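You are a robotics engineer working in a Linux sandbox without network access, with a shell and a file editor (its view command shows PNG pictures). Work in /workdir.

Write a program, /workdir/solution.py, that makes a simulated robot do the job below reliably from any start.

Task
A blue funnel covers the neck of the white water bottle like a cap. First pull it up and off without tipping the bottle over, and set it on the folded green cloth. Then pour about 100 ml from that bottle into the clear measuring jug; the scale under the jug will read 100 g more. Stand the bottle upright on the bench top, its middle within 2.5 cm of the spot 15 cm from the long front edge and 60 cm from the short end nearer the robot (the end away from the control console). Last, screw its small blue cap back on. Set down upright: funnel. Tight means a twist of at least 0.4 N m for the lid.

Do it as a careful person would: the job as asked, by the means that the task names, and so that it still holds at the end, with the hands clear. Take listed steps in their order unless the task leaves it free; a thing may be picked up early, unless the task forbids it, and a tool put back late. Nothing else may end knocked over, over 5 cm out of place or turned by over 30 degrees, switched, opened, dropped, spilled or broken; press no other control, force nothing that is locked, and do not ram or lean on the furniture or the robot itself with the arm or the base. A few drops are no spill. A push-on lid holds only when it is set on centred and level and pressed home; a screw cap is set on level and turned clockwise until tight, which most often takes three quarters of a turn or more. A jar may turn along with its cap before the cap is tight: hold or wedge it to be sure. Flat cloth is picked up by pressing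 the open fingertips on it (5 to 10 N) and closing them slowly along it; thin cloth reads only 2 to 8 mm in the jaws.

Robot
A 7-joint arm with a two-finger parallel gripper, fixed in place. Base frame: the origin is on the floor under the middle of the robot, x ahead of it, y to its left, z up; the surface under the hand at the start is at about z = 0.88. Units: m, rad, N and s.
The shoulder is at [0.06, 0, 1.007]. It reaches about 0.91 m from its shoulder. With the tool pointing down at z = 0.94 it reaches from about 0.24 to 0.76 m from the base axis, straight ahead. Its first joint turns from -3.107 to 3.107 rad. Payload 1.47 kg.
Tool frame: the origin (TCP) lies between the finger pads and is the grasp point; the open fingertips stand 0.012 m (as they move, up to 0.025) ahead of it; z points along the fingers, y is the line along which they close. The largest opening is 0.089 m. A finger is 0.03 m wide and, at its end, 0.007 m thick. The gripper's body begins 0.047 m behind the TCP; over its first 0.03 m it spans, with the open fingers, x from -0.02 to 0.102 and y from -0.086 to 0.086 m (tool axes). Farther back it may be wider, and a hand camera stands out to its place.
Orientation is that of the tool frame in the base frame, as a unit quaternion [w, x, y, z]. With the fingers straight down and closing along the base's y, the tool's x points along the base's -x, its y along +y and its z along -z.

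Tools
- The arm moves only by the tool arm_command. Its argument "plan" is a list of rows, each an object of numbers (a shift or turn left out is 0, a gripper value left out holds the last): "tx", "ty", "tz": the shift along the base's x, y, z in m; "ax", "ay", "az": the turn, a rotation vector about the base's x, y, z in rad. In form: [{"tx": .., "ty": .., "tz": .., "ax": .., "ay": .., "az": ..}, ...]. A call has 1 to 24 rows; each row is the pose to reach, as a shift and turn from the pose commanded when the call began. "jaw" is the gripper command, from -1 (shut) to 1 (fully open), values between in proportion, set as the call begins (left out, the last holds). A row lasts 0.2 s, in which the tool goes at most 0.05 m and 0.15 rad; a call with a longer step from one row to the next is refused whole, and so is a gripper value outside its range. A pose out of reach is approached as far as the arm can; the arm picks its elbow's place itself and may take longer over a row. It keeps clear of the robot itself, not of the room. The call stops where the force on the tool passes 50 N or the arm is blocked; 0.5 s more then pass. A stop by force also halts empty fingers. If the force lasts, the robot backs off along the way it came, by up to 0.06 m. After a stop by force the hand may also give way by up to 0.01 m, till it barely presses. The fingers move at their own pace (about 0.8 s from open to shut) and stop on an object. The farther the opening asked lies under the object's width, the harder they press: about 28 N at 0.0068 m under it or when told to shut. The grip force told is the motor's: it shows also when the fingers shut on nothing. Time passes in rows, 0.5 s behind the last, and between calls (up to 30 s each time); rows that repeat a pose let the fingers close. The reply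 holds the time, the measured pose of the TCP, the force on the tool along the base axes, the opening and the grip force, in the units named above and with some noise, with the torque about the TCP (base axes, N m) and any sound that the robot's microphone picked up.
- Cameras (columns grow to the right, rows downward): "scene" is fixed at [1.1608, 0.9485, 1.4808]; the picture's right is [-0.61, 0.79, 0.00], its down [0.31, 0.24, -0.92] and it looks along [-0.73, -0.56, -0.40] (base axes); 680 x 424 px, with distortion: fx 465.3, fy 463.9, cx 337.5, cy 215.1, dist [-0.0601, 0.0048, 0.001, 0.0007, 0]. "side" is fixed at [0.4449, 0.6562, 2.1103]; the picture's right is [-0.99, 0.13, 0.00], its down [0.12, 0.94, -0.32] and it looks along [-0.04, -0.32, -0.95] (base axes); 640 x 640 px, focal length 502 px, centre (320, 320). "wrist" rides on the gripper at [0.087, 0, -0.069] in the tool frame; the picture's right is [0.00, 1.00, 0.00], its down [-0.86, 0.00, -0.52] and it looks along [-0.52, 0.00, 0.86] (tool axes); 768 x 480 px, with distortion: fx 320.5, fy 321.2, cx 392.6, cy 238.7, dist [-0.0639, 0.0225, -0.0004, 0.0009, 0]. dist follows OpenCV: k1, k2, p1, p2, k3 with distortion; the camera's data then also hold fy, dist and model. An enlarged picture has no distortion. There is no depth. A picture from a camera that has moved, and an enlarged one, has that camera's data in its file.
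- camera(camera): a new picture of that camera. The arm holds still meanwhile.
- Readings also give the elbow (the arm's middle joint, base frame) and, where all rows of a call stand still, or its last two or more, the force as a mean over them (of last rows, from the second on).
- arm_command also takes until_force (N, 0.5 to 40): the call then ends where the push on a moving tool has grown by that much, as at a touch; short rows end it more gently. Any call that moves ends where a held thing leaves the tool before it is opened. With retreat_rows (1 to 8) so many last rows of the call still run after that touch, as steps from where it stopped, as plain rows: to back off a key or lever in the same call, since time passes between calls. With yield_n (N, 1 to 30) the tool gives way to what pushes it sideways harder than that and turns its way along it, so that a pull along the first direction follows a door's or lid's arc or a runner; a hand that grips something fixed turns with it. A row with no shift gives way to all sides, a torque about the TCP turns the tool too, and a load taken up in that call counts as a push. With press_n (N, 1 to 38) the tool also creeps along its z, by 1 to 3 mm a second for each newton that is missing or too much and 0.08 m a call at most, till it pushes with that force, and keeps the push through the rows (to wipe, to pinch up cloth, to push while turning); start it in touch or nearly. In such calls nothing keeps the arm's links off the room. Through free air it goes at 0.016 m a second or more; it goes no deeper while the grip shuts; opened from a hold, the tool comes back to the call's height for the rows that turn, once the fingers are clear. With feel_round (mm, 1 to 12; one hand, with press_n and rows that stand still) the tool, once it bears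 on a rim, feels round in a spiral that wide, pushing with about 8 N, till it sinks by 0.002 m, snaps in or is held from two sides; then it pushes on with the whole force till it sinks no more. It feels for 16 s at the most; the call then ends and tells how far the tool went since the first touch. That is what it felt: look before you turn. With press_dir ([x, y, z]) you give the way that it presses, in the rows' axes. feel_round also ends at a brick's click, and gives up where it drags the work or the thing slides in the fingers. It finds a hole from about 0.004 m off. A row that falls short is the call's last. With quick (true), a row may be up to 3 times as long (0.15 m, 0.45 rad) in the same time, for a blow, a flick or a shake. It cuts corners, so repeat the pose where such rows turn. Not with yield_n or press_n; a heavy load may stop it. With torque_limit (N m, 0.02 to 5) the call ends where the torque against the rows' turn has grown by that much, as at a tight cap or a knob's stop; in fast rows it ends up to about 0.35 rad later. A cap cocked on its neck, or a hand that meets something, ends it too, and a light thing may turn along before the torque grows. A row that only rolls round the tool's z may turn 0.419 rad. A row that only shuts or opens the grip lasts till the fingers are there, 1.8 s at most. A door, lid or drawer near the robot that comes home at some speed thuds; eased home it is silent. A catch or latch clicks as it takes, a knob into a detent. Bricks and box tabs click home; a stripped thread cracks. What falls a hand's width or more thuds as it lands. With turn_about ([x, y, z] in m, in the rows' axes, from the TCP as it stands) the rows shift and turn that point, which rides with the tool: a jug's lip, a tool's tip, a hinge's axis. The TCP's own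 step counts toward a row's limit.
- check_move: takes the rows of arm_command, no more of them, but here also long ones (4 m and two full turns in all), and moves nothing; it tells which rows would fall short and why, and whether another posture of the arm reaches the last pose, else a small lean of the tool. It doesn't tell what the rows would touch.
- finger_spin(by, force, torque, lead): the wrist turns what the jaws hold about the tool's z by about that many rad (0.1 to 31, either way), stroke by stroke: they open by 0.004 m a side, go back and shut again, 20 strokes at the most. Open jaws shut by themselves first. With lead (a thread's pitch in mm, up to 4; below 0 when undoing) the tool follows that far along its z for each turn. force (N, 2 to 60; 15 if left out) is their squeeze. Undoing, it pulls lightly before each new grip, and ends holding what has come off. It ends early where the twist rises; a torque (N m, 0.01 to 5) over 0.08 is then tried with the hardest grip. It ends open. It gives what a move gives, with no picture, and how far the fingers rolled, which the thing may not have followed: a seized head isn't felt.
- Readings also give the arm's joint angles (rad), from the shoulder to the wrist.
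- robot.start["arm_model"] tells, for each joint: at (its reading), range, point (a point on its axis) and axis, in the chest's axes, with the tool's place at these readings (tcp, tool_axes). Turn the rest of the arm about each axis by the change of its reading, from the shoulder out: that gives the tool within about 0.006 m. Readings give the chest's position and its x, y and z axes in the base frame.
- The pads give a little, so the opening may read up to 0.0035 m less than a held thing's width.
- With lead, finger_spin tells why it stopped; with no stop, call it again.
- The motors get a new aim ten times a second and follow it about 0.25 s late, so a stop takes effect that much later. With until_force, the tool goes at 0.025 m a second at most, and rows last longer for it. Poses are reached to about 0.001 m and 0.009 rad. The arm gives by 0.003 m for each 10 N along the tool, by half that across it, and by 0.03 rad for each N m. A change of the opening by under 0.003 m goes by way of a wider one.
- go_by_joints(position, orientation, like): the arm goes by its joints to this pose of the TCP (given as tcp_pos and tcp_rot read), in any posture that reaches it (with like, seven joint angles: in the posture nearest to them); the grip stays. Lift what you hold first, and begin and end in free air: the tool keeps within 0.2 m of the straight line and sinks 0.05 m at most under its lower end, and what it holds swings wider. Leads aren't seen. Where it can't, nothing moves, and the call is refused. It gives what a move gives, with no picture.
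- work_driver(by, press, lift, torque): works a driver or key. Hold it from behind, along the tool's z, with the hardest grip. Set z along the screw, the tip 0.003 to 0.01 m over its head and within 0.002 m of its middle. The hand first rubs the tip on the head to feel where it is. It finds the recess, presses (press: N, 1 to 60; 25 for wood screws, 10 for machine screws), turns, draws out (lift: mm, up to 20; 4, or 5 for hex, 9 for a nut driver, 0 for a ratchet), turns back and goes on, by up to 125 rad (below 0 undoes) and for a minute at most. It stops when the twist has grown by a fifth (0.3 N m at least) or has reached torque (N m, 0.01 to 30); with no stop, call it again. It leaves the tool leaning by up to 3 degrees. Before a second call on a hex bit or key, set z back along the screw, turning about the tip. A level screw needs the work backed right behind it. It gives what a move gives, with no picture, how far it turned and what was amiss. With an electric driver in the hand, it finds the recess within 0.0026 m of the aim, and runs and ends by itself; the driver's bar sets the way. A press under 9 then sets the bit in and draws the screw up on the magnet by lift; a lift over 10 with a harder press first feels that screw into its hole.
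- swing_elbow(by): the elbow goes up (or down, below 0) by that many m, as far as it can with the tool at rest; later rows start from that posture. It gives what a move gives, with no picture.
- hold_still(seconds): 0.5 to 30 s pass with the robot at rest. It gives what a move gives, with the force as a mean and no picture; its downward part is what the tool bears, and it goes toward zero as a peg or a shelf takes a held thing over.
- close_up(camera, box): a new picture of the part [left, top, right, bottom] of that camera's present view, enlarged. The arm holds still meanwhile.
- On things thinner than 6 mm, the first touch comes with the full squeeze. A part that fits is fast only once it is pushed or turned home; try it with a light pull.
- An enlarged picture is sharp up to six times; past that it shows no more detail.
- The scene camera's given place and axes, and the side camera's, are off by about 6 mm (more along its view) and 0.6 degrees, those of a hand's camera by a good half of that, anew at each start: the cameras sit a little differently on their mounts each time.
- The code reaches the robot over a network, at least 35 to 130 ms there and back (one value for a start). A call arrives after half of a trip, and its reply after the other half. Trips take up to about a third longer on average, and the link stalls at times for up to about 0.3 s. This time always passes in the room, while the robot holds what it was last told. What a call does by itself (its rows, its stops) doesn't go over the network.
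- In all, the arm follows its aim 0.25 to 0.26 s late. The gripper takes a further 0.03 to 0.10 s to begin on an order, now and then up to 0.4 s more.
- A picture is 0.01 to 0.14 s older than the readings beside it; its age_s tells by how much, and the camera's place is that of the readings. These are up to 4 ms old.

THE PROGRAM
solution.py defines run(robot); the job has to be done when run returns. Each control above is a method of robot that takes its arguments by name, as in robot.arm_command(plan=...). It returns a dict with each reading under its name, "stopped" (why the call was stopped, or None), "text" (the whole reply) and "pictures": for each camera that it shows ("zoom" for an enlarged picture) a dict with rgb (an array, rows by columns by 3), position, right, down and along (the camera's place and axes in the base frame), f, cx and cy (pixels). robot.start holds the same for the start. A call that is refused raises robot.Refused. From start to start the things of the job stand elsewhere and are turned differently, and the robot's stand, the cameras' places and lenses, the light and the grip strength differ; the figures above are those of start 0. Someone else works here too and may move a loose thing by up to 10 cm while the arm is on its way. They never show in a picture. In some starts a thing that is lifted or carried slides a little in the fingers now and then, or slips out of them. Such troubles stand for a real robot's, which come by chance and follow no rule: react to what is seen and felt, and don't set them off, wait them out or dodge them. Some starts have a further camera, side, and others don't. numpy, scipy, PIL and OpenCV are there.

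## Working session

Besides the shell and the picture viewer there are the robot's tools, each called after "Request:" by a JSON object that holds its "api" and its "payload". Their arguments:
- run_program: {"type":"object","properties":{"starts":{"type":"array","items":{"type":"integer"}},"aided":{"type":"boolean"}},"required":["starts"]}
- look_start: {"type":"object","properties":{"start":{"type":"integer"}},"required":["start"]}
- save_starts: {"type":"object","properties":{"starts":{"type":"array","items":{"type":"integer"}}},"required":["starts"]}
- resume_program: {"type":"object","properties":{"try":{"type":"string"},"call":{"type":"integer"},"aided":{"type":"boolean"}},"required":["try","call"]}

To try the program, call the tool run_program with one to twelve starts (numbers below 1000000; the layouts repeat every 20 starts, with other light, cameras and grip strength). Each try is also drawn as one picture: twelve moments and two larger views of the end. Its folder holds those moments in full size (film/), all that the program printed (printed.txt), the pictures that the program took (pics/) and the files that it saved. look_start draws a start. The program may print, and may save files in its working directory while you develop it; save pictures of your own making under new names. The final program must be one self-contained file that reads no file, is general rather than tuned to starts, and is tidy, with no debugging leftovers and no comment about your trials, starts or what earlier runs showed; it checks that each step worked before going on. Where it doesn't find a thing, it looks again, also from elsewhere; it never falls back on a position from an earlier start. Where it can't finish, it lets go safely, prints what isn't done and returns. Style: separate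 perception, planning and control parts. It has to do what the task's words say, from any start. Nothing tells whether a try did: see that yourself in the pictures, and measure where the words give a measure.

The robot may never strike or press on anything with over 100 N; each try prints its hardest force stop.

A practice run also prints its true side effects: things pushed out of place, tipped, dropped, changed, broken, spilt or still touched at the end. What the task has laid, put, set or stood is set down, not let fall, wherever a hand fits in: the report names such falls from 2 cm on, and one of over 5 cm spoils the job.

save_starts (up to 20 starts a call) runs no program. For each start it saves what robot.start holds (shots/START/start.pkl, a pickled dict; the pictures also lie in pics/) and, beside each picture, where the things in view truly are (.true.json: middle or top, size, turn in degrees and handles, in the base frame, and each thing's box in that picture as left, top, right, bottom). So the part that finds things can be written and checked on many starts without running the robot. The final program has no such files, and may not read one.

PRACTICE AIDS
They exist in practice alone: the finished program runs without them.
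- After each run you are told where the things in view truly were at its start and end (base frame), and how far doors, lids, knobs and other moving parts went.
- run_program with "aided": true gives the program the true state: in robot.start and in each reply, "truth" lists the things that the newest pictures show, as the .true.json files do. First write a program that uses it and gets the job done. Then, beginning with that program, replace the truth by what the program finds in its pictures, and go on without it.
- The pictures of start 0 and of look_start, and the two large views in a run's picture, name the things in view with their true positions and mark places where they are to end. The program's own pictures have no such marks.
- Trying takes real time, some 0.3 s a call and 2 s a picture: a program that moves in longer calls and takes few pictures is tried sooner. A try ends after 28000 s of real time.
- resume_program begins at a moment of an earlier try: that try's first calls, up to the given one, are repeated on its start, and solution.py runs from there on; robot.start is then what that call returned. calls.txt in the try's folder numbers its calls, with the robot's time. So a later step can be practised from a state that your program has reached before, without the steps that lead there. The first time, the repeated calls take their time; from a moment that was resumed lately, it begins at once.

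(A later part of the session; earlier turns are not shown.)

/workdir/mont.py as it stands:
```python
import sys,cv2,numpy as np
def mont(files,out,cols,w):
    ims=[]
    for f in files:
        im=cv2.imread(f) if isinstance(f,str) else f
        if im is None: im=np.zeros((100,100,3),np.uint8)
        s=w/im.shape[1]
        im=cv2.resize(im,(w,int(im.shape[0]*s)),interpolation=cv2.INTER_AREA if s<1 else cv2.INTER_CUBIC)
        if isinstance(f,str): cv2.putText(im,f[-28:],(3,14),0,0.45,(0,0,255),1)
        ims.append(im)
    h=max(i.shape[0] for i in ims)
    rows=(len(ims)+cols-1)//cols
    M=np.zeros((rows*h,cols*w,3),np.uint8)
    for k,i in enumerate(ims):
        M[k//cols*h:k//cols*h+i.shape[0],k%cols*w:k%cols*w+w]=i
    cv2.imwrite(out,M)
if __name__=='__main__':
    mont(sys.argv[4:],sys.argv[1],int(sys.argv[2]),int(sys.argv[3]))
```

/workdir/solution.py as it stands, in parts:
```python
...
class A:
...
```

View /workdir/v/a.png

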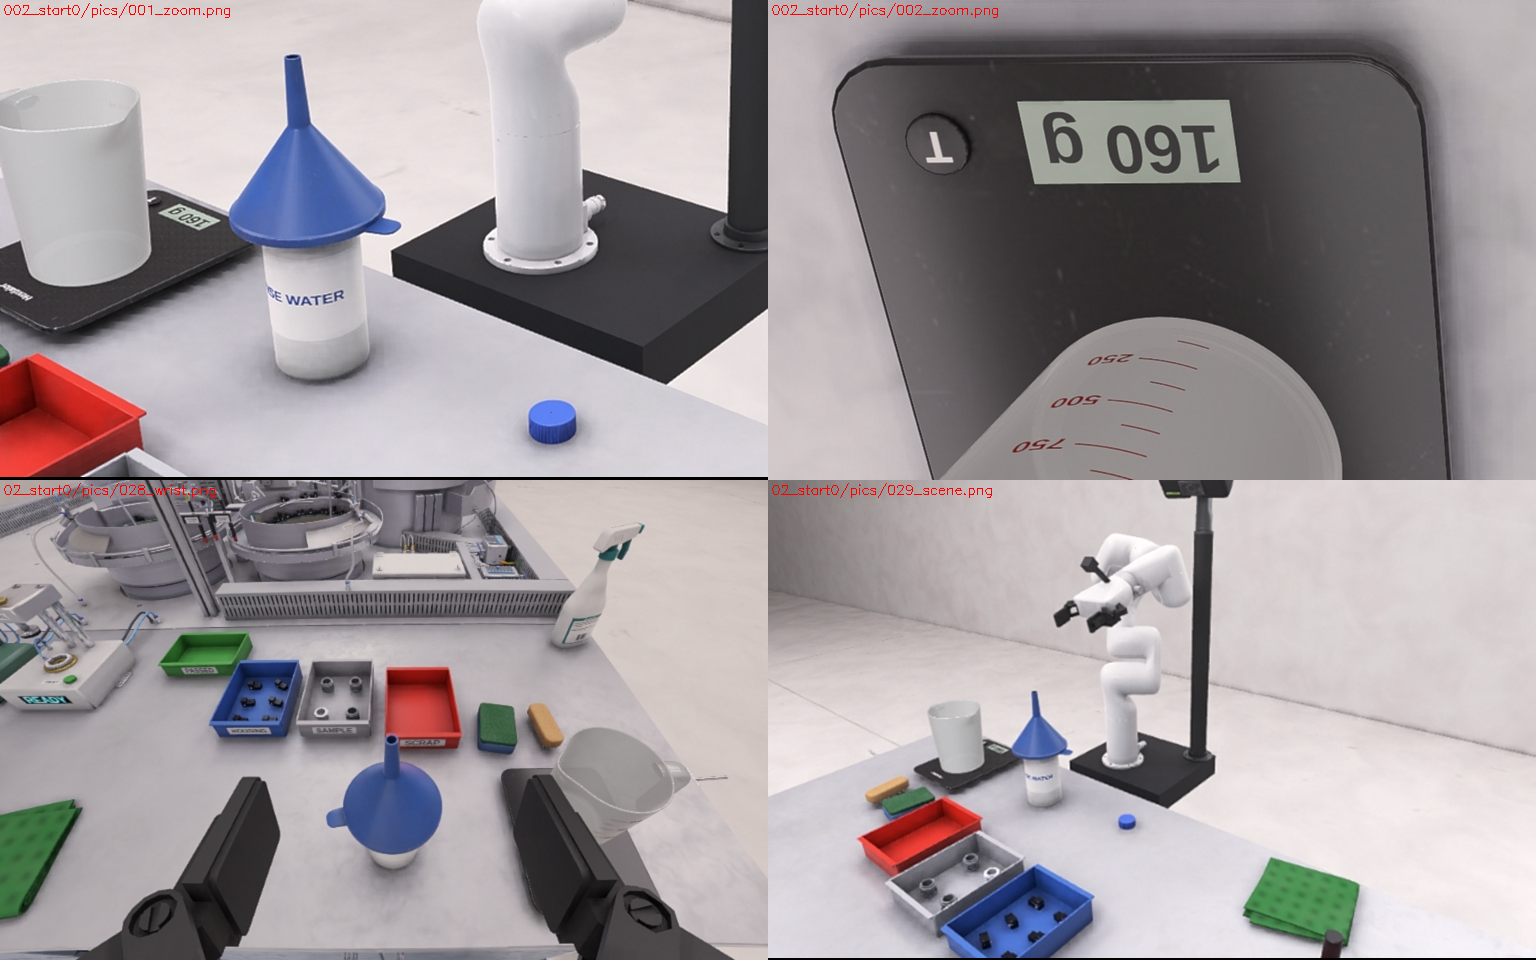

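```bash
cd /workdir; cat > kin0.py <<'E'
import numpy as np,pickle
from scipy.spatial.transform import Rotation as Rot
def rot(ax,a):
    x,y,z=ax; K=np.array([[0,-z,y],[z,0,-x],[-y,x,0]]); return np.eye(3)+np.sin(a)*K+(1-np.cos(a))*K@K
class Kin:
    def __init__(s,st):
        m=st['arm_model']; s.at=np.array(m['at']); s.rng=np.array(m['range']); c=np.array(st['chest position'])
        s.P=np.array(m['point'])+c; s.A=np.array(m['axis']); s.A/=np.linalg.norm(s.A,axis=1)[:,None]
        s.tcp=np.array(m['tcp'])+c; s.R0=np.array(m['tool_axes']).T
    def fk(s,q):
        R=np.eye(3);t=np.zeros(3);P=np.zeros((7,3));A=np.zeros((7,3))
        for i in range(7):
            P[i]=R@s.P[i]+t;A[i]=R@s.A[i]
            Ri=rot(s.A[i],q[i]-s.at[i]); t=t+R@(s.P[i]-Ri@s.P[i]); R=R@Ri
        return R@s.tcp+t,R@s.R0,P,A
if __name__=='__main__':
    np.set_printoptions(precision=4,suppress=True)
    for i in (0,12):
        k=Kin(pickle.load(open(f'shots/{i}/start.pkl','rb')))
        for x in k.fk(np.zeros(7)): print(x)
    print(k.fk([0.602, -0.578, 0.389, 2.176, 2.108, -0.929, -1.717])[:3])
E
python3 kin0.py
```

```text
[-0.0412  0.0002  1.8894]
[[-1.      0.     -0.    ]
 [-0.     -1.     -0.0001]
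 [-0.     -0.0001  1.    ]]
[[ 0.0599  0.0002  1.0071]
 [ 0.0599  0.0002  1.0071]
 [ 0.0599  0.0002  1.3001]
 [ 0.1123  0.0002  1.3001]
 [ 0.0349  0.0002  1.6427]
 [ 0.0349  0.0002  1.6427]
 [-0.0412  0.0002  1.7396]]
[[ 0.      0.      1.    ]
 [-0.      1.      0.    ]
 [-0.      0.      1.    ]
 [-0.0001  1.      0.    ]
 [-0.     -0.0001  1.    ]
 [-0.0001  1.      0.0001]
 [-0.     -0.0001  1.    ]]
[-0.0409  0.0002  1.8892]
[[-1.     -0.      0.0002]
 [ 0.     -1.      0.    ]
 [ 0.0002  0.      1.    ]]
[[ 0.06    0.0001  1.0069]
 [ 0.06    0.0001  1.0069]
 [ 0.06    0.0001  1.2999]
 [ 0.1125  0.0001  1.2999]
 [ 0.035   0.0001  1.6424]
 [ 0.035   0.0001  1.6424]
 [-0.0409  0.0001  1.7394]]
[[ 0.      0.      1.    ]
 [ 0.      1.      0.    ]
 [-0.      0.      1.    ]
 [ 0.0001  1.     -0.    ]
 [ 0.0001  0.0001  1.    ]
 [ 0.      1.     -0.    ]
 [ 0.0002  0.      1.    ]]
(array([0.3803, 0.16  , 1.2503]), array([[ 0.2941,  0.002 ,  0.9558],
       [-0.0038, -1.    ,  0.0033],
       [ 0.9558, -0.0046, -0.2941]]), array([[ 0.06  ,  0.0001,  1.0069],
       [ 0.06  ,  0.0001,  1.0069],
       [-0.0719, -0.0905,  1.2523],
       [-0.0496, -0.0511,  1.2789],
       [ 0.1475,  0.2343,  1.3338],
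       [ 0.1475,  0.2343,  1.3338],
       [ 0.2371,  0.1594,  1.2943]]))
```

```bash
cd /workdir; mkdir -p dev; cat > dev/lib.py <<'E'
import numpy as np, cv2, json, pickle, os
from scipy.spatial.transform import Rotation as Rot
np.set_printoptions(precision=4,suppress=True,linewidth=200)
Z=np.array([0,0,1.])
def qR(q): return Rot.from_quat([q[1],q[2],q[3],q[0]]).as_matrix()
def Rq(R):
    q=Rot.from_matrix(R).as_quat(); return [float(q[3]),*map(float,q[:3])]
def rot(ax,a):
    x,y,z=ax; K=np.array([[0,-z,y],[z,0,-x],[-y,x,0]]); return np.eye(3)+np.sin(a)*K+(1-np.cos(a))*K@K
def rv(R): return Rot.from_matrix(R).as_rotvec()
def hd(a): return np.array([np.cos(a),np.sin(a),0])
def tool(az,pitch,roll=0):
    z=np.array([np.cos(az)*np.cos(pitch),np.sin(az)*np.cos(pitch),-np.sin(pitch)])
    x=np.array([np.cos(az)*np.sin(pitch),np.sin(az)*np.sin(pitch),np.cos(pitch)])
    return np.column_stack([x,np.cross(z,x),z])@rot(Z,roll)
class Kin:
    def __init__(s,st):
        m=st['arm_model']; s.at=np.array(m['at']); s.rng=np.array(m['range']); c=np.array(st['chest position'])
        s.P=np.array(m['point'])+c; s.A=np.array(m['axis']); s.A/=np.linalg.norm(s.A,axis=1)[:,None]
        s.tcp=np.array(m['tcp'])+c; s.R0=np.array(m['tool_axes']).T
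    def fk(s,q):
        R=np.eye(3);t=np.zeros(3);P=np.zeros((7,3));A=np.zeros((7,3))
        for i in range(7):
            P[i]=R@s.P[i]+t;A[i]=R@s.A[i]
            Ri=rot(s.A[i],q[i]-s.at[i]); t=t+R@(s.P[i]-Ri@s.P[i]); R=R@Ri
        return R@s.tcp+t,R@s.R0,P,A
    def ik(s,p,R,q,it=60,up=0.):
        q=np.array(q,float)
        for k in range(it):
            p0,R0,P,A=s.fk(q)
            e=np.r_[p-p0,0.3*rv(R@R0.T)]
            J=np.vstack([np.cross(A,p0-P).T,0.3*A.T])
            Ji=J.T@np.linalg.inv(J@J.T+1e-4*np.eye(6))
            d=Ji@e
            g=np.zeros(7)
            if up and k<it-10:
                g[:3]=up*np.cross(A[:3],P[3]-P[:3])[:,2]
                g+=np.maximum(0,s.rng[:,0]+.4-q)-np.maximum(0,q-s.rng[:,1]+.4)
                d+=g-Ji@(J@g)
            elif np.abs(e).max()<1e-4: break
            m=np.abs(d).max()
            q=np.clip(q+d*min(1,.4/max(m,1e-9)),s.rng[:,0]+.03,s.rng[:,1]-.03)
        return q,np.abs(e).max()<1e-3
class Arm:
    def __init__(s,r,verbose=True):
        s.r=r; s.v=verbose; s.take(r.start); s.kin=Kin(pickle.load(open('/workdir/shots/0/start.pkl','rb')))
    def take(s,r,tag=''):
        s.last=r; s.p=np.array(r['tcp_pos']); s.R=qR(r['tcp_rot']); s.q=np.array(r['joint angles'])
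        if s.v and tag:
            ex={k:v for k,v in r.items() if k not in('stopped','text','clock','tcp_pos','tcp_rot','ft_force','torque','gripper_width','grip_force','joint angles','elbow','chest position','chest axes','truth','pictures',"joints allow a turn about the tool's z of")}
            print(tag,r['clock'],r['stopped'],r['tcp_pos'],'F',r['ft_force'],'T',r['torque'],'w',r['gripper_width'],r['grip_force'],'q',np.round(s.q,2),ex)
        return r
    def rows(s,poses,step=.045,turn=.14):
        rows=[];p0,R0=s.p,s.R
        for p,R in poses:
            d=np.array(p)-p0; w=rv(R@R0.T)
            n=int(max(1,np.ceil(np.linalg.norm(d)/step),np.ceil(np.linalg.norm(w)/turn)))
            for i in range(1,n+1):
                rows.append(dict(zip(['tx','ty','tz','ax','ay','az'],map(float,np.r_[p0+d*i/n-s.p,rv(Rot.from_rotvec(w*i/n).as_matrix()@R0@s.R.T)]))))
            p0,R0=np.array(p),R
        return rows
    def path(s,poses,step=.045,turn=.14,hold=0,tag='go',**k):
        rows=s.rows(poses,step,turn); rows+=[rows[-1]]*hold
        while len(rows)>24:
            s.take(s.r.arm_command(plan=rows[:24],**k),tag)
            assert len(poses)==1
            rows=s.rows(poses,step,turn)
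        return s.take(s.r.arm_command(plan=rows,**k),tag)
    def go(s,p,R=None,**k): return s.path([(np.array(p),s.R if R is None else R)],**k)
    def jaw(s,j): return s.take(s.r.arm_command(plan=[{}]*5,jaw=j),'jaw')
    def still(s,t): return s.take(s.r.hold_still(seconds=t),'still')
    def jump(s,p,R,like=None):
        k={} if like is None else dict(like=[float(x) for x in like])
        return s.take(s.r.go_by_joints(position=[float(x) for x in p],orientation=Rq(R),**k),'jump')
    def truth(s,cam='side'):
        r=s.r.camera(camera=cam); return {t['name']:t for t in r['truth']}
E
cat > dev/t1.py <<'E'
from lib import *
k=Kin(pickle.load(open('/workdir/shots/0/start.pkl','rb')))
for r in (0.36,0.45,0.55,0.7):
  for dl in (0,-20,-40,-60,-80,-100):
    p=np.array([0.06+r,0,0.975]);R=tool(np.radians(dl),0.1)
    out=[]
    for j5 in(1.8,-1.8):
      for j7 in(-1.5,1.5):
        q,ok=k.ik(p,R,[0.4,0,0,2,j5,1.5,j7],up=1.)
        if ok: out.append(q)
    s=set(str(np.round(q,1))+' w%.2f e%.2f'%(k.fk(q)[2][4][2],k.fk(q)[2][3][2]) for q in out)
    print(r,dl,*s)
for r in (0.36,.7,.8,.85,.9):
  for pi in (20,45,60,90):
    q,ok=k.ik(np.array([0.06+r,0,1.0]),tool(0,np.radians(pi)),[0,0.3,0,1.5,0,1,0],up=1.); print(r,pi,ok,np.round(q,2))
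E
cd dev; python3 t1.py
```

```text
0.36 0
0.36 -20 [-0.7 -1.6  1.8  2.9  2.8  0.1 -1. ] w0.96 e0.99 [ 0.1 -0.8  0.3  3.1 -2.2  0.8  2.7] w1.07 e1.25 [-0.6 -1.2  1.1  3.  -2.5  0.2 -2.7] w1.07 e1.14
0.36 -40 [-1.2  1.8  1.4  3.1  2.8  2.6  1.4] w0.99 e0.94 [ 0.6 -0.4  0.1  2.9 -1.7  1.4  2.5] w1.06 e1.30 [-1.7 -0.4  2.5  2.8  1.6 -1.2 -0. ] w0.92 e1.25
0.36 -60 [-1.9 -0.5  2.7  2.4  1.9 -1.3 -0.3] w0.93 e1.23 [ 0.6 -0.1  0.1  2.7 -1.3  1.6  2.6] w1.06 e1.30 [-0.8  1.8  1.5  2.8  2.7  3.   1.3] w0.98 e0.95
0.36 -80 [ 0.6  0.1  0.1  2.4 -1.1  1.8  2.6] w1.06 e1.29
0.36 -100 [ 0.6  0.3  0.   2.1 -0.9  2.   2.6] w1.06 e1.27 [ 0.5  0.3  0.   2.1 -0.9  2.   2.6] w1.06 e1.27
0.45 0
0.45 -20 [ 0.4 -0.3 -0.2  2.8 -2.4  1.   2.7] w1.07 e1.30 [-1.1 -1.6  1.7  2.6  2.9  0.3 -1.2] w0.97 e0.99 [-1.  -0.8  1.3  2.7 -2.5  0.5 -2.8] w1.07 e1.21
0.45 -40 [-1.2  1.8  1.5  2.8  3.   2.3  1.4] w0.99 e0.94 [-1.3 -1.3  1.9  2.4  2.1 -0.3 -0.5] w0.93 e1.06 [ 0.5 -0.1  0.   2.7 -1.9  1.3  2.6] w1.06 e1.30
0.45 -60 [ 0.5  0.1  0.1  2.4 -1.5  1.5  2.5] w1.06 e1.29 [-2.1 -0.7  2.7  2.1  1.8 -1.3 -0.5] w0.93 e1.20 [-0.8  1.8  1.5  2.5  2.8  2.8  1.4] w0.98 e0.94
0.45 -80 [ 0.5  0.3  0.   2.1 -1.2  1.8  2.5] w1.06 e1.27 [-0.6  1.8  1.6  2.2  2.7  3.   1.3] w0.98 e0.95
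0.45 -100 [ 0.6  0.6 -0.1  1.7 -1.   2.   2.4] w1.06 e1.23 [ 0.5  0.6 -0.   1.7 -1.   2.   2.5] w1.06 e1.23
0.55 0
0.55 -20 [-1.5 -1.6  1.6  2.3  2.9  0.3 -1.3] w0.98 e0.99 [ 0.3  0.  -0.1  2.5 -2.5  0.9  2.8] w1.07 e1.30
0.55 -40 [ 0.4  0.1 -0.   2.4 -1.9  1.2  2.5] w1.06 e1.29 [-1.1  1.8  1.6  2.5  3.   2.1  1.4] w0.99 e0.95 [-1.6 -1.4  1.8  2.1  2.2 -0.3 -0.7] w0.94 e1.05
0.55 -60 [ 0.4  0.3  0.   2.1 -1.6  1.4  2.4] w1.06 e1.27 [-2.3 -0.9  2.7  1.6  1.8 -1.2 -0.7] w0.94 e1.15 [-0.7  1.8  1.6  2.2  2.9  2.5  1.4] w0.99 e0.94
0.55 -80 [-0.5  1.8  1.7  1.8  2.8  2.7  1.4] w0.99 e0.95 [ 0.5  0.6  0.   1.7 -1.3  1.7  2.3] w1.05 e1.23
0.55 -100 [ 0.4  0.9 -0.   1.3 -1.1  2.   2.2] w1.05 e1.16 [-0.2  1.8  1.8  1.3  2.8  2.8  1.4] w0.99 e0.96 [ 0.5  0.9 -0.1  1.3 -1.1  2.   2.2] w1.05 e1.16
0.7 0
0.7 -20 [ 1.1  0.9 -1.2  1.8 -2.5  0.3 -2.8] w1.07 e1.16 [ 1.2  1.6 -1.5  1.7  2.8  0.2 -1.2] w0.97 e0.99 [ 0.   0.4  0.1  1.9 -2.5  0.8  2.7] w1.07 e1.25
0.7 -40 [-0.8  1.8  1.7  1.9  3.   1.8  1.4] w0.99 e0.95 [ 0.2  0.5  0.   1.8 -2.   1.   2.4] w1.06 e1.23 [ 0.9  1.3 -1.   1.3  2.1 -0.6 -0.9] w0.95 e1.07
0.7 -60 [ 0.3  0.7  0.   1.5 -1.6  1.4  2.2] w1.04 e1.19 [-0.5  1.8  1.7  1.6  2.9  2.1  1.4] w0.99 e0.95
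0.7 -80 [-0.1  1.8  1.9  0.9  2.8  2.2  1.5] w0.99 e0.97 [ 0.4  1.1 -0.   0.9 -1.4  1.7  2. ] w1.03 e1.09
0.7 -100
0.36 20 False [-0.01 -0.74  0.    3.13 -0.02 -0.64  0.01]
0.36 45 True [-0.   -0.93  0.    3.02  0.    0.26 -0.  ]
0.36 60 True [-0.   -0.79 -0.    2.8   0.    0.61 -0.  ]
0.36 90 True [-0.   -0.39 -0.    2.33 -0.    1.2  -0.  ]
0.7 20 True [-0.    0.47  0.    2.05 -0.   -0.6  -0.  ]
0.7 45 True [-0.    0.35  0.    1.86  0.    0.14 -0.  ]
0.7 60 True [-0.    0.42 -0.    1.59  0.    0.6  -0.  ]
0.7 90 False [ 0.    0.86 -0.    0.7   0.    1.56 -0.  ]
0.8 20 True [-0.    0.74  0.    1.57 -0.   -0.39 -0.  ]
0.8 45 True [-0.    0.7  -0.    1.31  0.    0.34 -0.  ]
0.8 60 True [-0.    0.89 -0.    0.83  0.    0.89 -0.  ]
0.8 90 False [ 0.    0.91 -0.    0.7   0.    1.48 -0.  ]
0.85 20 True [-0.    0.92  0.    1.24 -0.   -0.25 -0.  ]
0.85 45 True [-0.    0.97 -0.    0.86  0.    0.53 -0.  ]
0.85 60 False [ 0.    0.98 -0.    0.71  0.    0.91 -0.  ]
0.85 90 False [ 0.    0.93 -0.    0.7   0.    1.44 -0.  ]
0.9 20 True [-0.    1.23  0.    0.69  0.    0.   -0.  ]
0.9 45 False [ 0.    1.03 -0.    0.78  0.    0.51 -0.  ]
0.9 60 False [ 0.    1.01 -0.    0.7   0.    0.88 -0.  ]
0.9 90 False [ 0.    0.95 -0.    0.7   0.    1.4  -0.  ]
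```

```bash
cd /workdir; cat > solution.py <<'E'
import sys; sys.path.insert(0,'/workdir/dev')
from lib import *
def run(robot):
    a=Arm(robot)
    for t in [1,1,1,1,3,3,3,3,10,10,10,10]: print(t,robot.hold_still(seconds=t)['mean force'])
    B=np.array([0.511,0.163,0]); C=np.array([0.484,0.742,0])
    az=np.arctan2(B[1],B[0]-.06); R=tool(az,np.radians(40))
    G=B+Z*1.117
    p=G-0.08*R[:,2]+Z*.08
    q,ok=a.kin.ik(p,R,[az,0,0,2,0,0.5,0],up=1); print(q,ok)
    a.jump(p,R,q); robot.camera(camera='wrist'); a.still(10)
    a.go(G-0.05*R[:,2],R); robot.camera(camera='wrist')
    a.go(G,R,step=.02); a.jaw(-1); robot.camera(camera='wrist'); robot.close_up(camera='scene',box=[170,130,340,320])
    for i in range(4):
        a.go(a.p+Z*.004,R,step=.002,hold=3)
    a.go(G+Z*.1,R,step=.01,hold=3);a.still(10)
    robot.camera(camera='wrist'); robot.close_up(camera='scene',box=[170,130,340,320])
    az=np.arctan2(C[1],C[0]-.06); R=tool(az,np.radians(40))
    a.go(C+Z*1.2,R); a.go(C+Z*1.03,R); robot.camera(camera='wrist')
    a.go(C+Z*1.0,R,step=.003,until_force=2.5)
    a.jaw(0.3); a.go(a.p+Z*.12-.05*R[:,2],R,jaw=0.3);robot.camera(camera='wrist')
    print(a.truth())
E
```

```text
(no output)
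```

Request:
{"api": "run_program", "payload": {"starts": [0], "aided": true}}

```text
start 0: the program ran to its end; ended at 119 s after 37 calls; force stops 0; side effects: none; picture: runs/003_start0/film.png
truly, at the start (base frame, m): funnel middle [0.509, 0.173, 1.069], turned 104.0 degrees; folded cleaning cloth middle [0.484, 0.742, 0.89], turned 101.0 degrees; rinse water bottle middle [0.511, 0.163, 0.974], turned 104.0 degrees; measuring jug middle [0.538, -0.115, 0.97], turned -90.0 degrees; bench top top [0.6, 0.6, 0.88], turned -90.0 degrees; kitchen scale tare button middle [0.434, -0.155, 0.899], slid to -0.0 (shut 0.0, open 0.002); kitchen scale middle [0.52, -0.1, 0.889], turned -90.0 degrees
truly, at the end (base frame, m): funnel middle [0.478, 0.748, 0.963], turned 145.0 degrees; folded cleaning cloth middle [0.484, 0.742, 0.89], turned 101.0 degrees; rinse water bottle middle [0.511, 0.163, 0.974], turned 104.0 degrees; measuring jug middle [0.538, -0.115, 0.97], turned -90.0 degrees; bench top top [0.6, 0.6, 0.88], turned -90.0 degrees; seal test button middle [0.815, 0.82, 0.945], slid to -0.0 (shut 0.0, open 0.004); lid middle [0.48, 0.37, 0.888], turned -90.0 degrees; sealing screw middle [0.867, 0.88, 1.138], turned to 0.0 degrees (shut 0.0, open 1980.0)
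truly, parts that move: kitchen scale tare button slides from 0 (shut) to 2 (open) mm: -0 at the start, -0 to -0 on the way, -0 at the end; sealing screw turns from 0 (shut) to 1980 (open) degrees: 0 at the start, 0 to 0 on the way, 0 at the end; seal test button slides from 0 (shut) to 4 (open) mm: -0 at the start, -0 to -0 on the way, -0 at the end
 0.6987, 1.1968] F [1.3, 1.4, -2.3] T [0.06, -0.06, -0.02] w 0.0171 27.4 q [ 0.97  0.88  0.2   0.5  -0.23  0.9   0.1 ] {'out of reach, approached as far as the arm can': 'row 13 (row 13: the arm is stretched; short by 0.045 m and 0.052 rad)'}
go 111.1 None [0.4831, 0.7402, 1.0347] F [-0.4, -0.1, -0.2] T [-0.01, -0.01, -0.04] w 0.0171 27.7 q [ 0.95  0.92  0.19  0.91 -0.26  0.45  0.13] {}
go 114.3 stopped in row 12: the force on the tool changed by as much as was asked; the commanded pose now lies on the row's line, as far along as the tool got [0.4859, 0.7408, 1.0103] F [0.7, 1.2, 0.8] T [0.06, 0.0, 0.0] w 0.0171 27.4 q [ 0.94  0.94  0.2   0.95 -0.27  0.39  0.13] {'stopped in row 12': "the force on the tool changed by as much as was asked; the commanded pose now lies on the row's line, as far along as the tool got"}
jaw 116.5 None [0.486, 0.7407, 1.0099] F [0.5, 0.2, -0.9] T [0.02, -0.01, 0.0] w 0.0577 0.1 q [ 0.94  0.94  0.2   0.95 -0.27  0.39  0.13] {'mean force': [0.04, -0.06, 0.12]}
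go 118.1 None [0.4651, 0.7076, 1.1606] F [0.2, 0.7, -0.3] T [0.01, -0.01, 0.0] w 0.0577 0.0 q [ 0.93  0.74  0.24  0.85 -0.23  0.7   0.09] {}
{'funnel': {'name': 'funnel', 'centre': [0.478, 0.748, 0.963], 'size': [0.135, 0.115, 0.125], 'yaw': 145.0, 'tilt': 0, 'foot_top_z': [0.9, 1.025]}, 'folded cleaning cloth': {'name': 'folded cleaning cloth', 'centre': [0.484, 0.742, 0.89], 'size': [0.161, 0.168, 0.02], 'yaw': 101.0, 'tilt': 0, 'foot_top_z': [0.879, 0.901]}, 'rinse water bottle': {'name': 'rinse water bottle', 'centre': [0.511, 0.163, 0.974], 'size': [0.072, 0.072, 0.188], 'yaw': 104.0, 'tilt': 0, 'foot_top_z': [0.88, 1.068]}, 'measuring jug': {'name': 'measuring jug', 'centre': [0.538, -0.115, 0.97], 'size': [0.173, 0.12, 0.145], 'yaw': -90.0, 'tilt': 0, 'foot_top_z': [0.898, 1.043], 'handles': [[0.538, -0.195, 0.978]]}, 'bench top': {'name': 'bench top', 'top': [0.6, 0.6, 0.88], 'size': [1.6, 0.34], 'yaw': -90.0}, 'seal test button': {'name': 'seal test button', 'centre': [0.815, 0.82, 0.945], 'handles': [[0.815, 0.82, 0.948]], 'moves': 'slides', 'axis': [0.0, 0.0, -1.0], 'now': -0.0, 'shut_open': [0.0, 0.004]}, 'lid': {'name': 'lid', 'centre': [0.48, 0.37, 0.888], 'size': [0.034, 0.034, 0.016], 'yaw': -90.0, 'tilt': 0, 'foot_top_z': [0.88, 0.896]}, 'sealing screw': {'name': 'sealing screw', 'centre': [0.867, 0.88, 1.138], 'handles': [[0.842, 0.88, 1.17]], 'moves': 'turns', 'axis': [0.0, 0.0, -1.0], 'pivot': [0.87, 0.88, 1.143], 'now': 0.0, 'shut_open': [0.0, 1980.0]}}
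```

```bash
cd /workdir; d=$(ls -d runs/* | tail -1); cut -c1-260 $d/printed.txt; ls $d/pics/*.png | tail -n +4; python3 mont.py v/a.png 3 600 $(ls $d/pics/*.png | tail -n +4)
```

```text
1 [0.04, 0.0, -0.11]
1 [-0.13, -0.08, 0.01]
1 [0.11, -0.07, 0.1]
1 [-0.03, 0.04, 0.15]
3 [-0.03, 0.09, -0.16]
3 [0.12, -0.04, -0.03]
3 [-0.09, 0.06, 0.07]
3 [0.33, -0.04, -0.04]
10 [-0.02, -0.03, 0.0]
10 [-0.03, -0.04, -0.05]
10 [0.02, 0.01, 0.04]
10 [0.08, 0.0, 0.03]
[ 0.3461 -0.7405 -0.0002  2.2743  0.0008  0.7352 -0.0011] True
jump 68.1 None [0.4532, 0.1416, 1.2486] F [0.0, -0.2, -0.1] T [0.01, 0.01, -0.01] w 0.0889 0.1 q [ 0.34 -0.74  0.    2.27  0.01  0.74 -0.  ] {}
still 79.0 None [0.4532, 0.1418, 1.2486] F [-0.1, 0.6, 0.6] T [0.01, -0.03, -0.02] w 0.0889 0.1 q [ 0.34 -0.74  0.    2.27  0.    0.74 -0.  ] {'mean force': [-0.08, 0.01, 0.05]}
go 80.2 None [0.4772, 0.1505, 1.149] F [0.3, 0.7, -0.7] T [0.0, -0.01, -0.04] w 0.0889 0.1 q [ 0.34 -0.69  0.    2.53  0.01  0.43 -0.01] {}
go 81.6 None [0.51, 0.1629, 1.1167] F [0.3, -0.5, -0.2] T [0.01, 0.03, -0.02] w 0.0889 0.0 q [ 0.34 -0.53  0.01  2.53  0.01  0.27 -0.  ] {}
jaw 84.1 None [0.5098, 0.1628, 1.1165] F [-0.8, -0.4, -0.6] T [-0.01, 0.01, 0.0] w 0.0171 27.7 q [ 0.34 -0.54  0.01  2.53  0.    0.27 -0.  ] {'mean force': [-0.01, -0.29, -0.08]}
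go 86.3 None [0.5098, 0.1627, 1.1206] F [-0.1, 0.1, 0.6] T [0.0, 0.01, 0.01] w 0.0171 27.8 q [ 0.34 -0.54  0.    2.52  0.01  0.29 -0.01] {'mean force': [-0.12, 0.22, -0.38]}
go 88.1 None [0.5087, 0.1631, 1.1251] F [0.3, -0.2, -0.6] T [-0.02, 0.03, 0.04] w 0.0171 28.2 q [ 0.34 -0.54  0.01  2.51  0.01  0.3  -0.  ] {'mean force': [-0.08, 0.11, -0.13]}
go 90.0 None [0.5086, 0.1634, 1.1291] F [-0.4, -0.1, 0.1] T [0.04, -0.02, 0.0] w 0.0171 27.7 q [ 0.34 -0.55  0.01  2.49  0.01  0.32 -0.01] {'mean force': [-0.17, -0.09, -0.36]}
go 92.0 None [0.509, 0.1631, 1.1325] F [-0.6, -0.8, -0.4] T [0.01, -0.01, 0.02] w 0.0171 27.6 q [ 0.34 -0.55  0.    2.48  0.01  0.33 -0.01] {'mean force': [-0.07, -0.08, -0.06]}
go 95.0 None [0.5109, 0.1638, 1.2169] F [-0.6, 0.2, 1.0] T [0.0, 0.01, -0.01] w 0.0171 28.2 q [ 0.34 -0.55  0.01  2.24  0.01  0.57 -0.  ] {'mean force': [-0.13, -0.15, -0.19]}
still 105.7 None [0.5109, 0.1638, 1.2169] F [-0.3, -0.4, -0.5] T [0.01, 0.03, -0.02] w 0.0171 27.8 q [ 0.34 -0.55  0.01  2.24  0.01  0.57 -0.  ] {'mean force': [0.06, -0.05, -0.33]}
go 109.5 None [0.4838, 0.6987, 1.1968] F [1.3, 1.4, -2.3] T [0.06, -0.06, -0.02] w 0.0171 27.4 q [ 0.97  0.88  0.2   0.5  -0.23  0.9   0.1 ] {'out of reach, approached as far as the arm can': 'row 13 (row 13: the arm is stretched; short by 0.045 m and 0.052 ra
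go 111.1 None [0.4831, 0.7402, 1.0347] F [-0.4, -0.1, -0.2] T [-0.01, -0.01, -0.04] w 0.0171 27.7 q [ 0.95  0.92  0.19  0.91 -0.26  0.45  0.13] {}
go 114.3 stopped in row 12: the force on the tool changed by as much as was asked; the commanded pose now lies on the row's line, as far along as the tool got [0.4859, 0.7408, 1.0103] F [0.7, 1.2, 0.8] T [0.06, 0.0, 0.0] w 0.0171 27.4 q [ 0.94  0.94  0.2   0.9
jaw 116.5 None [0.486, 0.7407, 1.0099] F [0.5, 0.2, -0.9] T [0.02, -0.01, 0.0] w 0.0577 0.1 q [ 0.94  0.94  0.2   0.95 -0.27  0.39  0.13] {'mean force': [0.04, -0.06, 0.12]}
go 118.1 None [0.4651, 0.7076, 1.1606] F [0.2, 0.7, -0.3] T [0.01, -0.01, 0.0] w 0.0577 0.0 q [ 0.93  0.74  0.24  0.85 -0.23  0.7   0.09] {}
{'funnel': {'name': 'funnel', 'centre': [0.478, 0.748, 0.963], 'size': [0.135, 0.115, 0.125], 'yaw': 145.0, 'tilt': 0, 'foot_top_z': [0.9, 1.025]}, 'folded cleaning cloth': {'name': 'folded cleaning cloth', 'centre': [0.484, 0.742, 0.89], 'size': [0.161, 0.168
runs/003_start0/pics/021_wrist.png
runs/003_start0/pics/025_wrist.png
runs/003_start0/pics/029_wrist.png
runs/003_start0/pics/030_zoom.png
runs/003_start0/pics/039_wrist.png
runs/003_start0/pics/040_zoom.png
runs/003_start0/pics/043_wrist.png
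runs/003_start0/pics/048_wrist.png
runs/003_start0/pics/049_side.png
```

View /workdir/v/a.png

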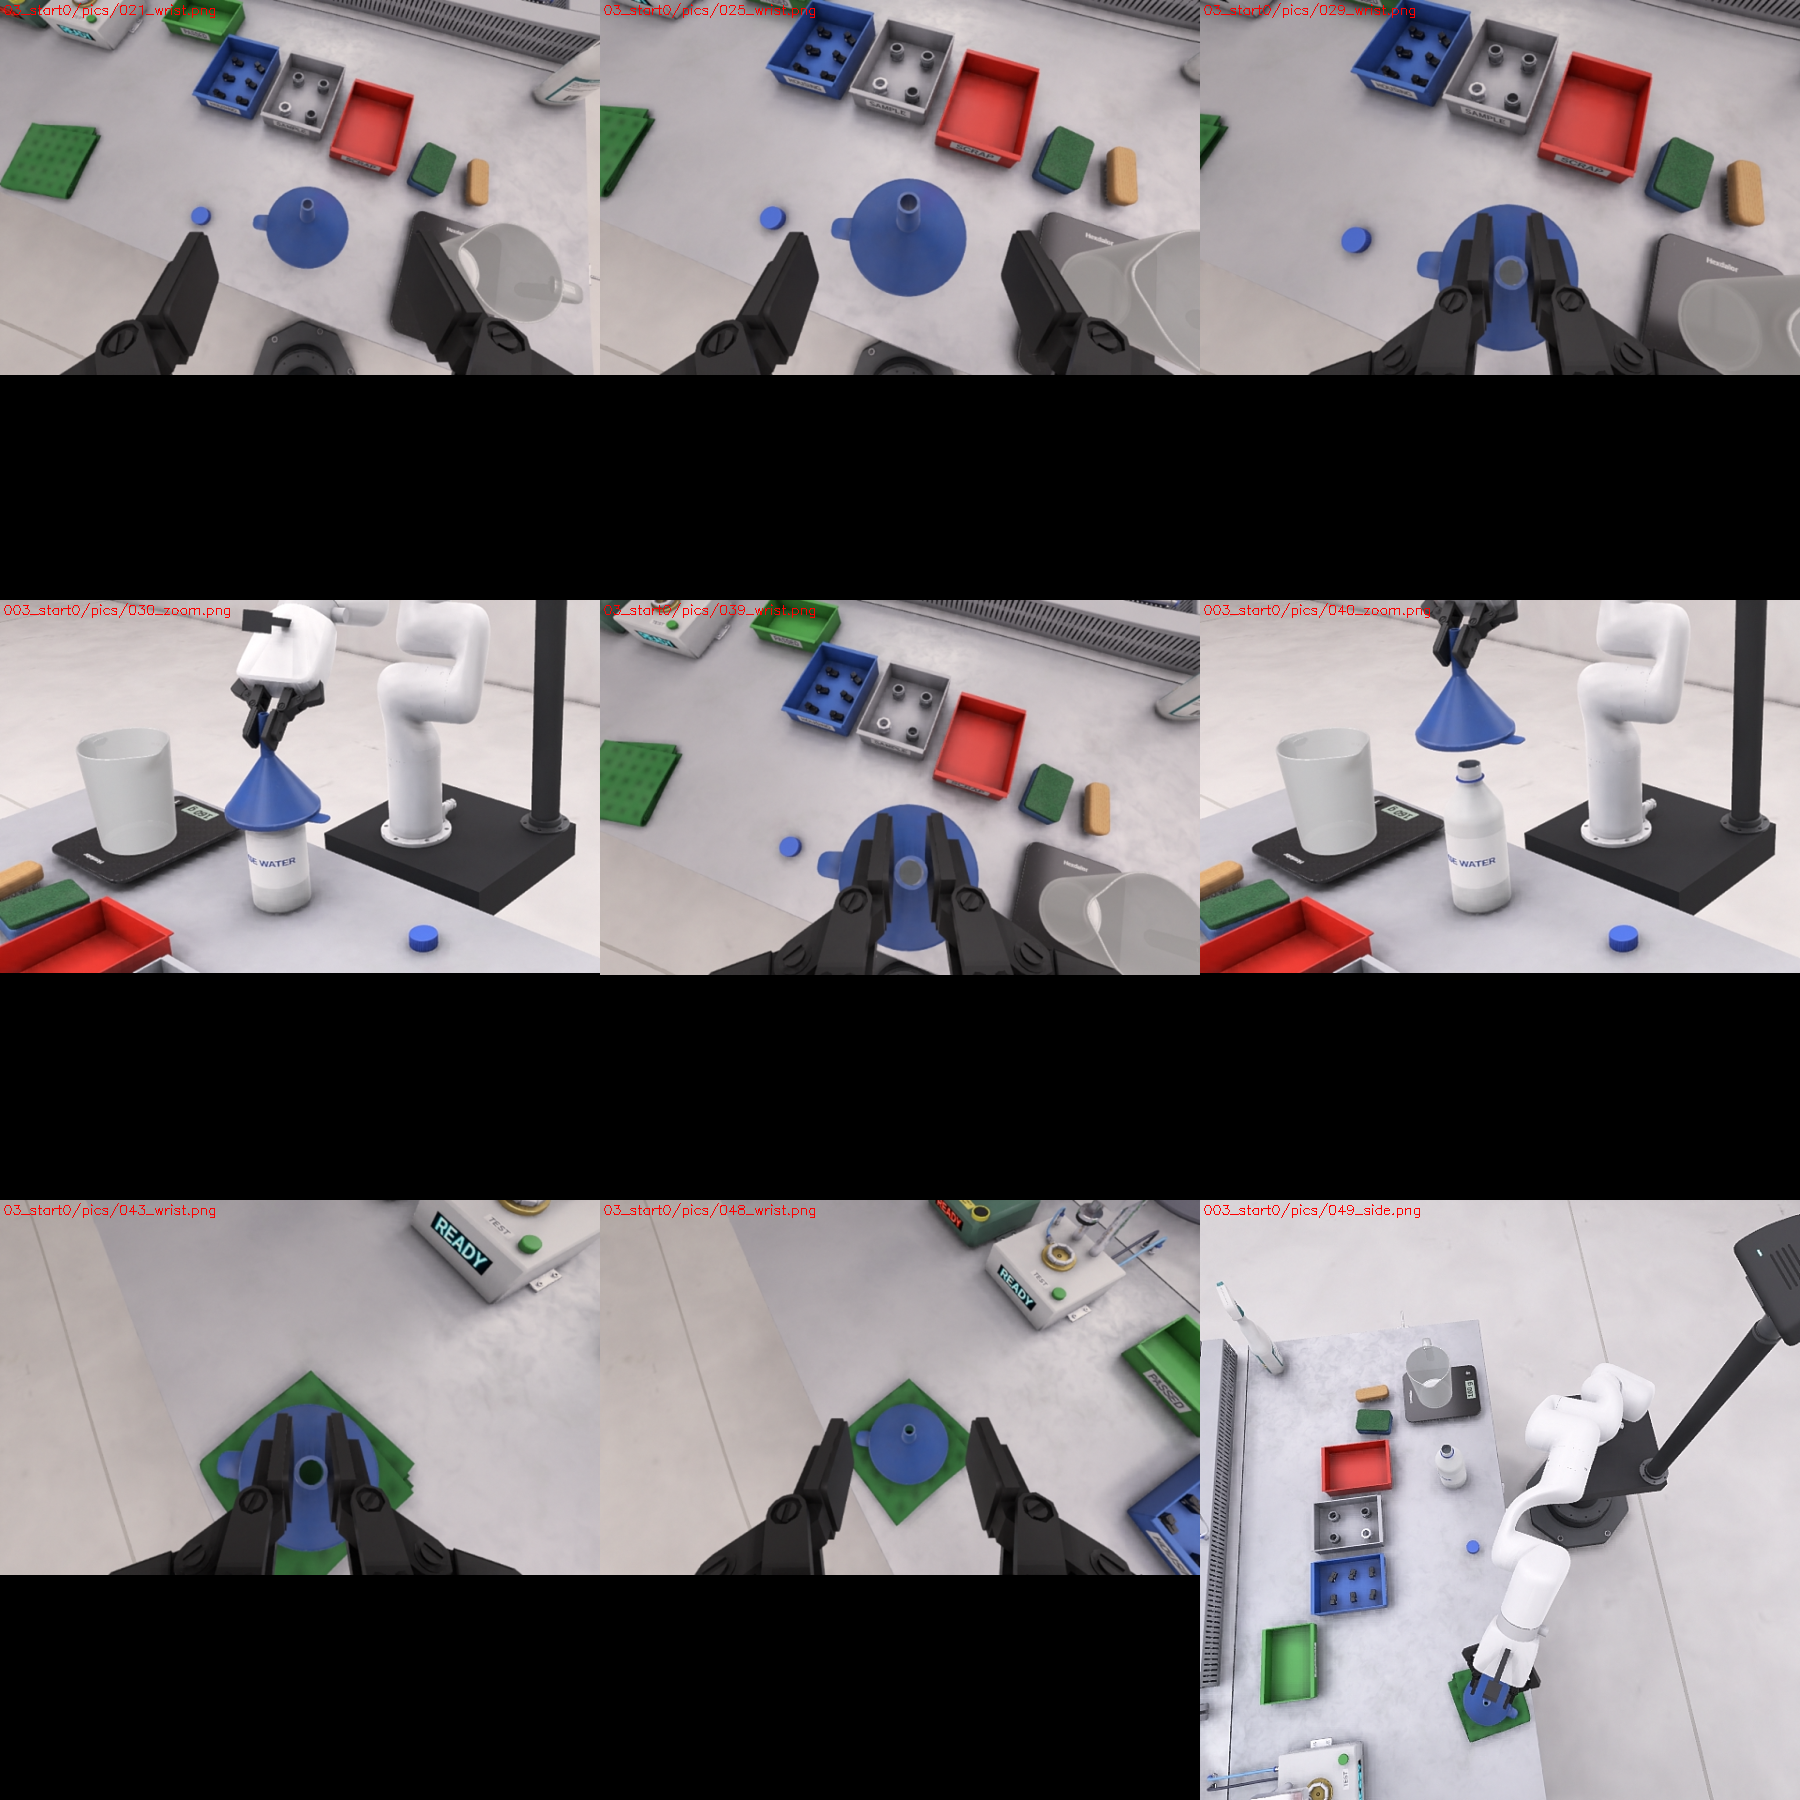

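```bash
cd /workdir; cat > solution.py <<'E'
import sys; sys.path.insert(0,'/workdir/dev')
from lib import *
def run(robot):
    a=Arm(robot)
    B=np.array([0.511,0.163,0]); J=np.array([0.538,-0.1,0])
    a.go([0.45,0.45,1.25],jaw=1)
    az=np.radians(-50); R=tool(az,np.radians(5))
    G=B+Z*0.97+0.004*hd(az)*-1
    p=G-0.16*hd(az)+Z*.2
    q,ok=a.kin.ik(p,R,[.9,0,0,2.4,-1.5,1.5,2.5],up=1); print(q,ok)
    a.jump(p,R,q); robot.camera(camera='wrist')
    a.go(G-0.16*hd(az)+Z*.04,R); robot.camera(camera='wrist'); robot.close_up(camera='wrist',box=[230,120,550,420])
    a.go(G-0.07*hd(az),R);robot.camera(camera='wrist')
    a.go(G,R,step=.02); a.jaw(-1); robot.camera(camera='wrist'); robot.close_up(camera='scene',box=[150,150,380,340])
    a.go(G+Z*.1,R,step=.02); a.still(30)
    robot.camera(camera='wrist')
E
```

```text
(no output)
```

Request:
{"api": "resume_program", "payload": {"try": "003_start0", "call": 37}}

```text
start 0: the program ran to its end; ended at 163 s after 15 calls; force stops 0; side effects: rinse bottle is still touched; picture: runs/004_start0/film.png
truly, at the start (base frame, m): funnel middle [0.509, 0.173, 1.069], turned 104.0 degrees; folded cleaning cloth middle [0.484, 0.742, 0.89], turned 101.0 degrees; rinse water bottle middle [0.511, 0.163, 0.974], turned 104.0 degrees; measuring jug middle [0.538, -0.115, 0.97], turned -90.0 degrees; bench top top [0.6, 0.6, 0.88], turned -90.0 degrees; kitchen scale tare button middle [0.434, -0.155, 0.899], slid to -0.0 (shut 0.0, open 0.002); kitchen scale middle [0.52, -0.1, 0.889], turned -90.0 degrees
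truly, at the end (base frame, m): funnel middle [0.478, 0.747, 0.963], turned 145.0 degrees; folded cleaning cloth middle [0.484, 0.742, 0.89], turned 101.0 degrees; rinse water bottle middle [0.511, 0.163, 1.074], turned 104.0 degrees; measuring jug middle [0.538, -0.115, 0.97], turned -90.0 degrees; bench top top [0.6, 0.6, 0.88], turned -90.0 degrees; lid middle [0.48, 0.37, 0.888], turned -90.0 degrees; valve body middle [0.755, 0.24, 0.895], turned -73.0 degrees; scrap tray middle [0.77, 0.11, 0.902], turned -90.0 degrees; kitchen scale middle [0.52, -0.1, 0.889], turned -90.0 degrees; valve body middle [0.755, 0.3, 0.894], turned -90.0 degrees; sponge middle [0.72, -0.03, 0.896]; sample tray middle [0.8, 0.27, 0.902], turned -90.0 degrees; kitchen scale tare button middle [0.434, -0.155, 0.899], slid to -0.0 (shut 0.0, open 0.002); connector housing middle [0.748, 0.402, 0.891], turned -87.0 degrees; valve body middle [0.84, 0.24, 0.895], turned -39.0 degrees; nail brush middle [0.72, -0.12, 0.897], turned 5.0 degrees
truly, parts that move: kitchen scale tare button slides from 0 (shut) to 2 (open) mm: -0 at the start, -0 to -0 on the way, -0 at the end; sealing screw turns from 0 (shut) to 1980 (open) degrees: 0 at the start, 0 to 0 on the way, 0 at the end; seal test button slides from 0 (shut) to 4 (open) mm: -0 at the start, -0 to -0 on the way, -0 at the end
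go 119.6 None [0.4524, 0.4525, 1.2501] F [0.3, -0.4, 0.7] T [0.01, 0.03, -0.01] w 0.0884 0.1 q [ 0.48 -0.13  0.31  1.76  0.38  0.67 -0.45] {}
[ 1.1253  0.1911  0.1513  1.768  -1.2668  2.0699  2.0694] True
jump 123.3 None [0.4056, 0.2886, 1.1702] F [0.7, 0.4, 0.3] T [-0.01, 0.02, -0.04] w 0.0884 0.0 q [ 1.09  0.19  0.19  1.77 -1.27  2.07  2.07] {}
go 124.9 None [0.4071, 0.2876, 1.0097] F [0.2, -0.5, 0.1] T [0.01, 0.0, -0.01] w 0.0884 0.1 q [ 1.07  0.4   0.19  1.91 -1.17  1.96  2.43] {}
go 126.5 None [0.4641, 0.2224, 0.9692] F [-0.2, 0.2, 0.0] T [-0.02, 0.01, -0.03] w 0.0884 0.1 q [ 0.95  0.36  0.12  2.08 -1.26  1.76  2.49] {}
go 128.1 None [0.5074, 0.1642, 0.9707] F [-0.8, 0.7, -0.5] T [0.03, -0.02, -0.02] w 0.0884 0.1 q [ 0.84  0.29  0.05  2.17 -1.37  1.63  2.48] {}
jaw 130.2 None [0.5073, 0.1646, 0.9707] F [1.8, 0.5, 3.5] T [0.01, -0.01, -0.01] w 0.0712 27.9 q [ 0.85  0.29  0.05  2.18 -1.37  1.63  2.48] {'mean force': [1.21, 0.74, 1.8]}
go 132.1 None [0.508, 0.1662, 1.0715] F [-0.1, 0.6, -3.9] T [-0.02, 0.01, 0.02] w 0.0712 28.0 q [ 0.84  0.1   0.06  2.14 -1.38  1.68  2.26] {}
still 162.8 None [0.5082, 0.1661, 1.0709] F [0.3, 0.6, -5.4] T [0.04, 0.02, 0.02] w 0.0712 27.7 q [ 0.84  0.1   0.06  2.14 -1.38  1.68  2.26] {'mean force': [0.01, -0.04, -4.49]}
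```

```bash
cd /workdir; d=$(ls -d runs/* | tail -1); ls $d/pics/*.png ; python3 mont.py v/a.png 3 512 $(ls $d/pics/*.png | tail -n 7 | head -6)
```

```text
runs/004_start0/pics/051_side.png
runs/004_start0/pics/055_wrist.png
runs/004_start0/pics/057_wrist.png
runs/004_start0/pics/058_zoom.png
runs/004_start0/pics/060_wrist.png
runs/004_start0/pics/064_wrist.png
runs/004_start0/pics/065_zoom.png
runs/004_start0/pics/069_wrist.png
```

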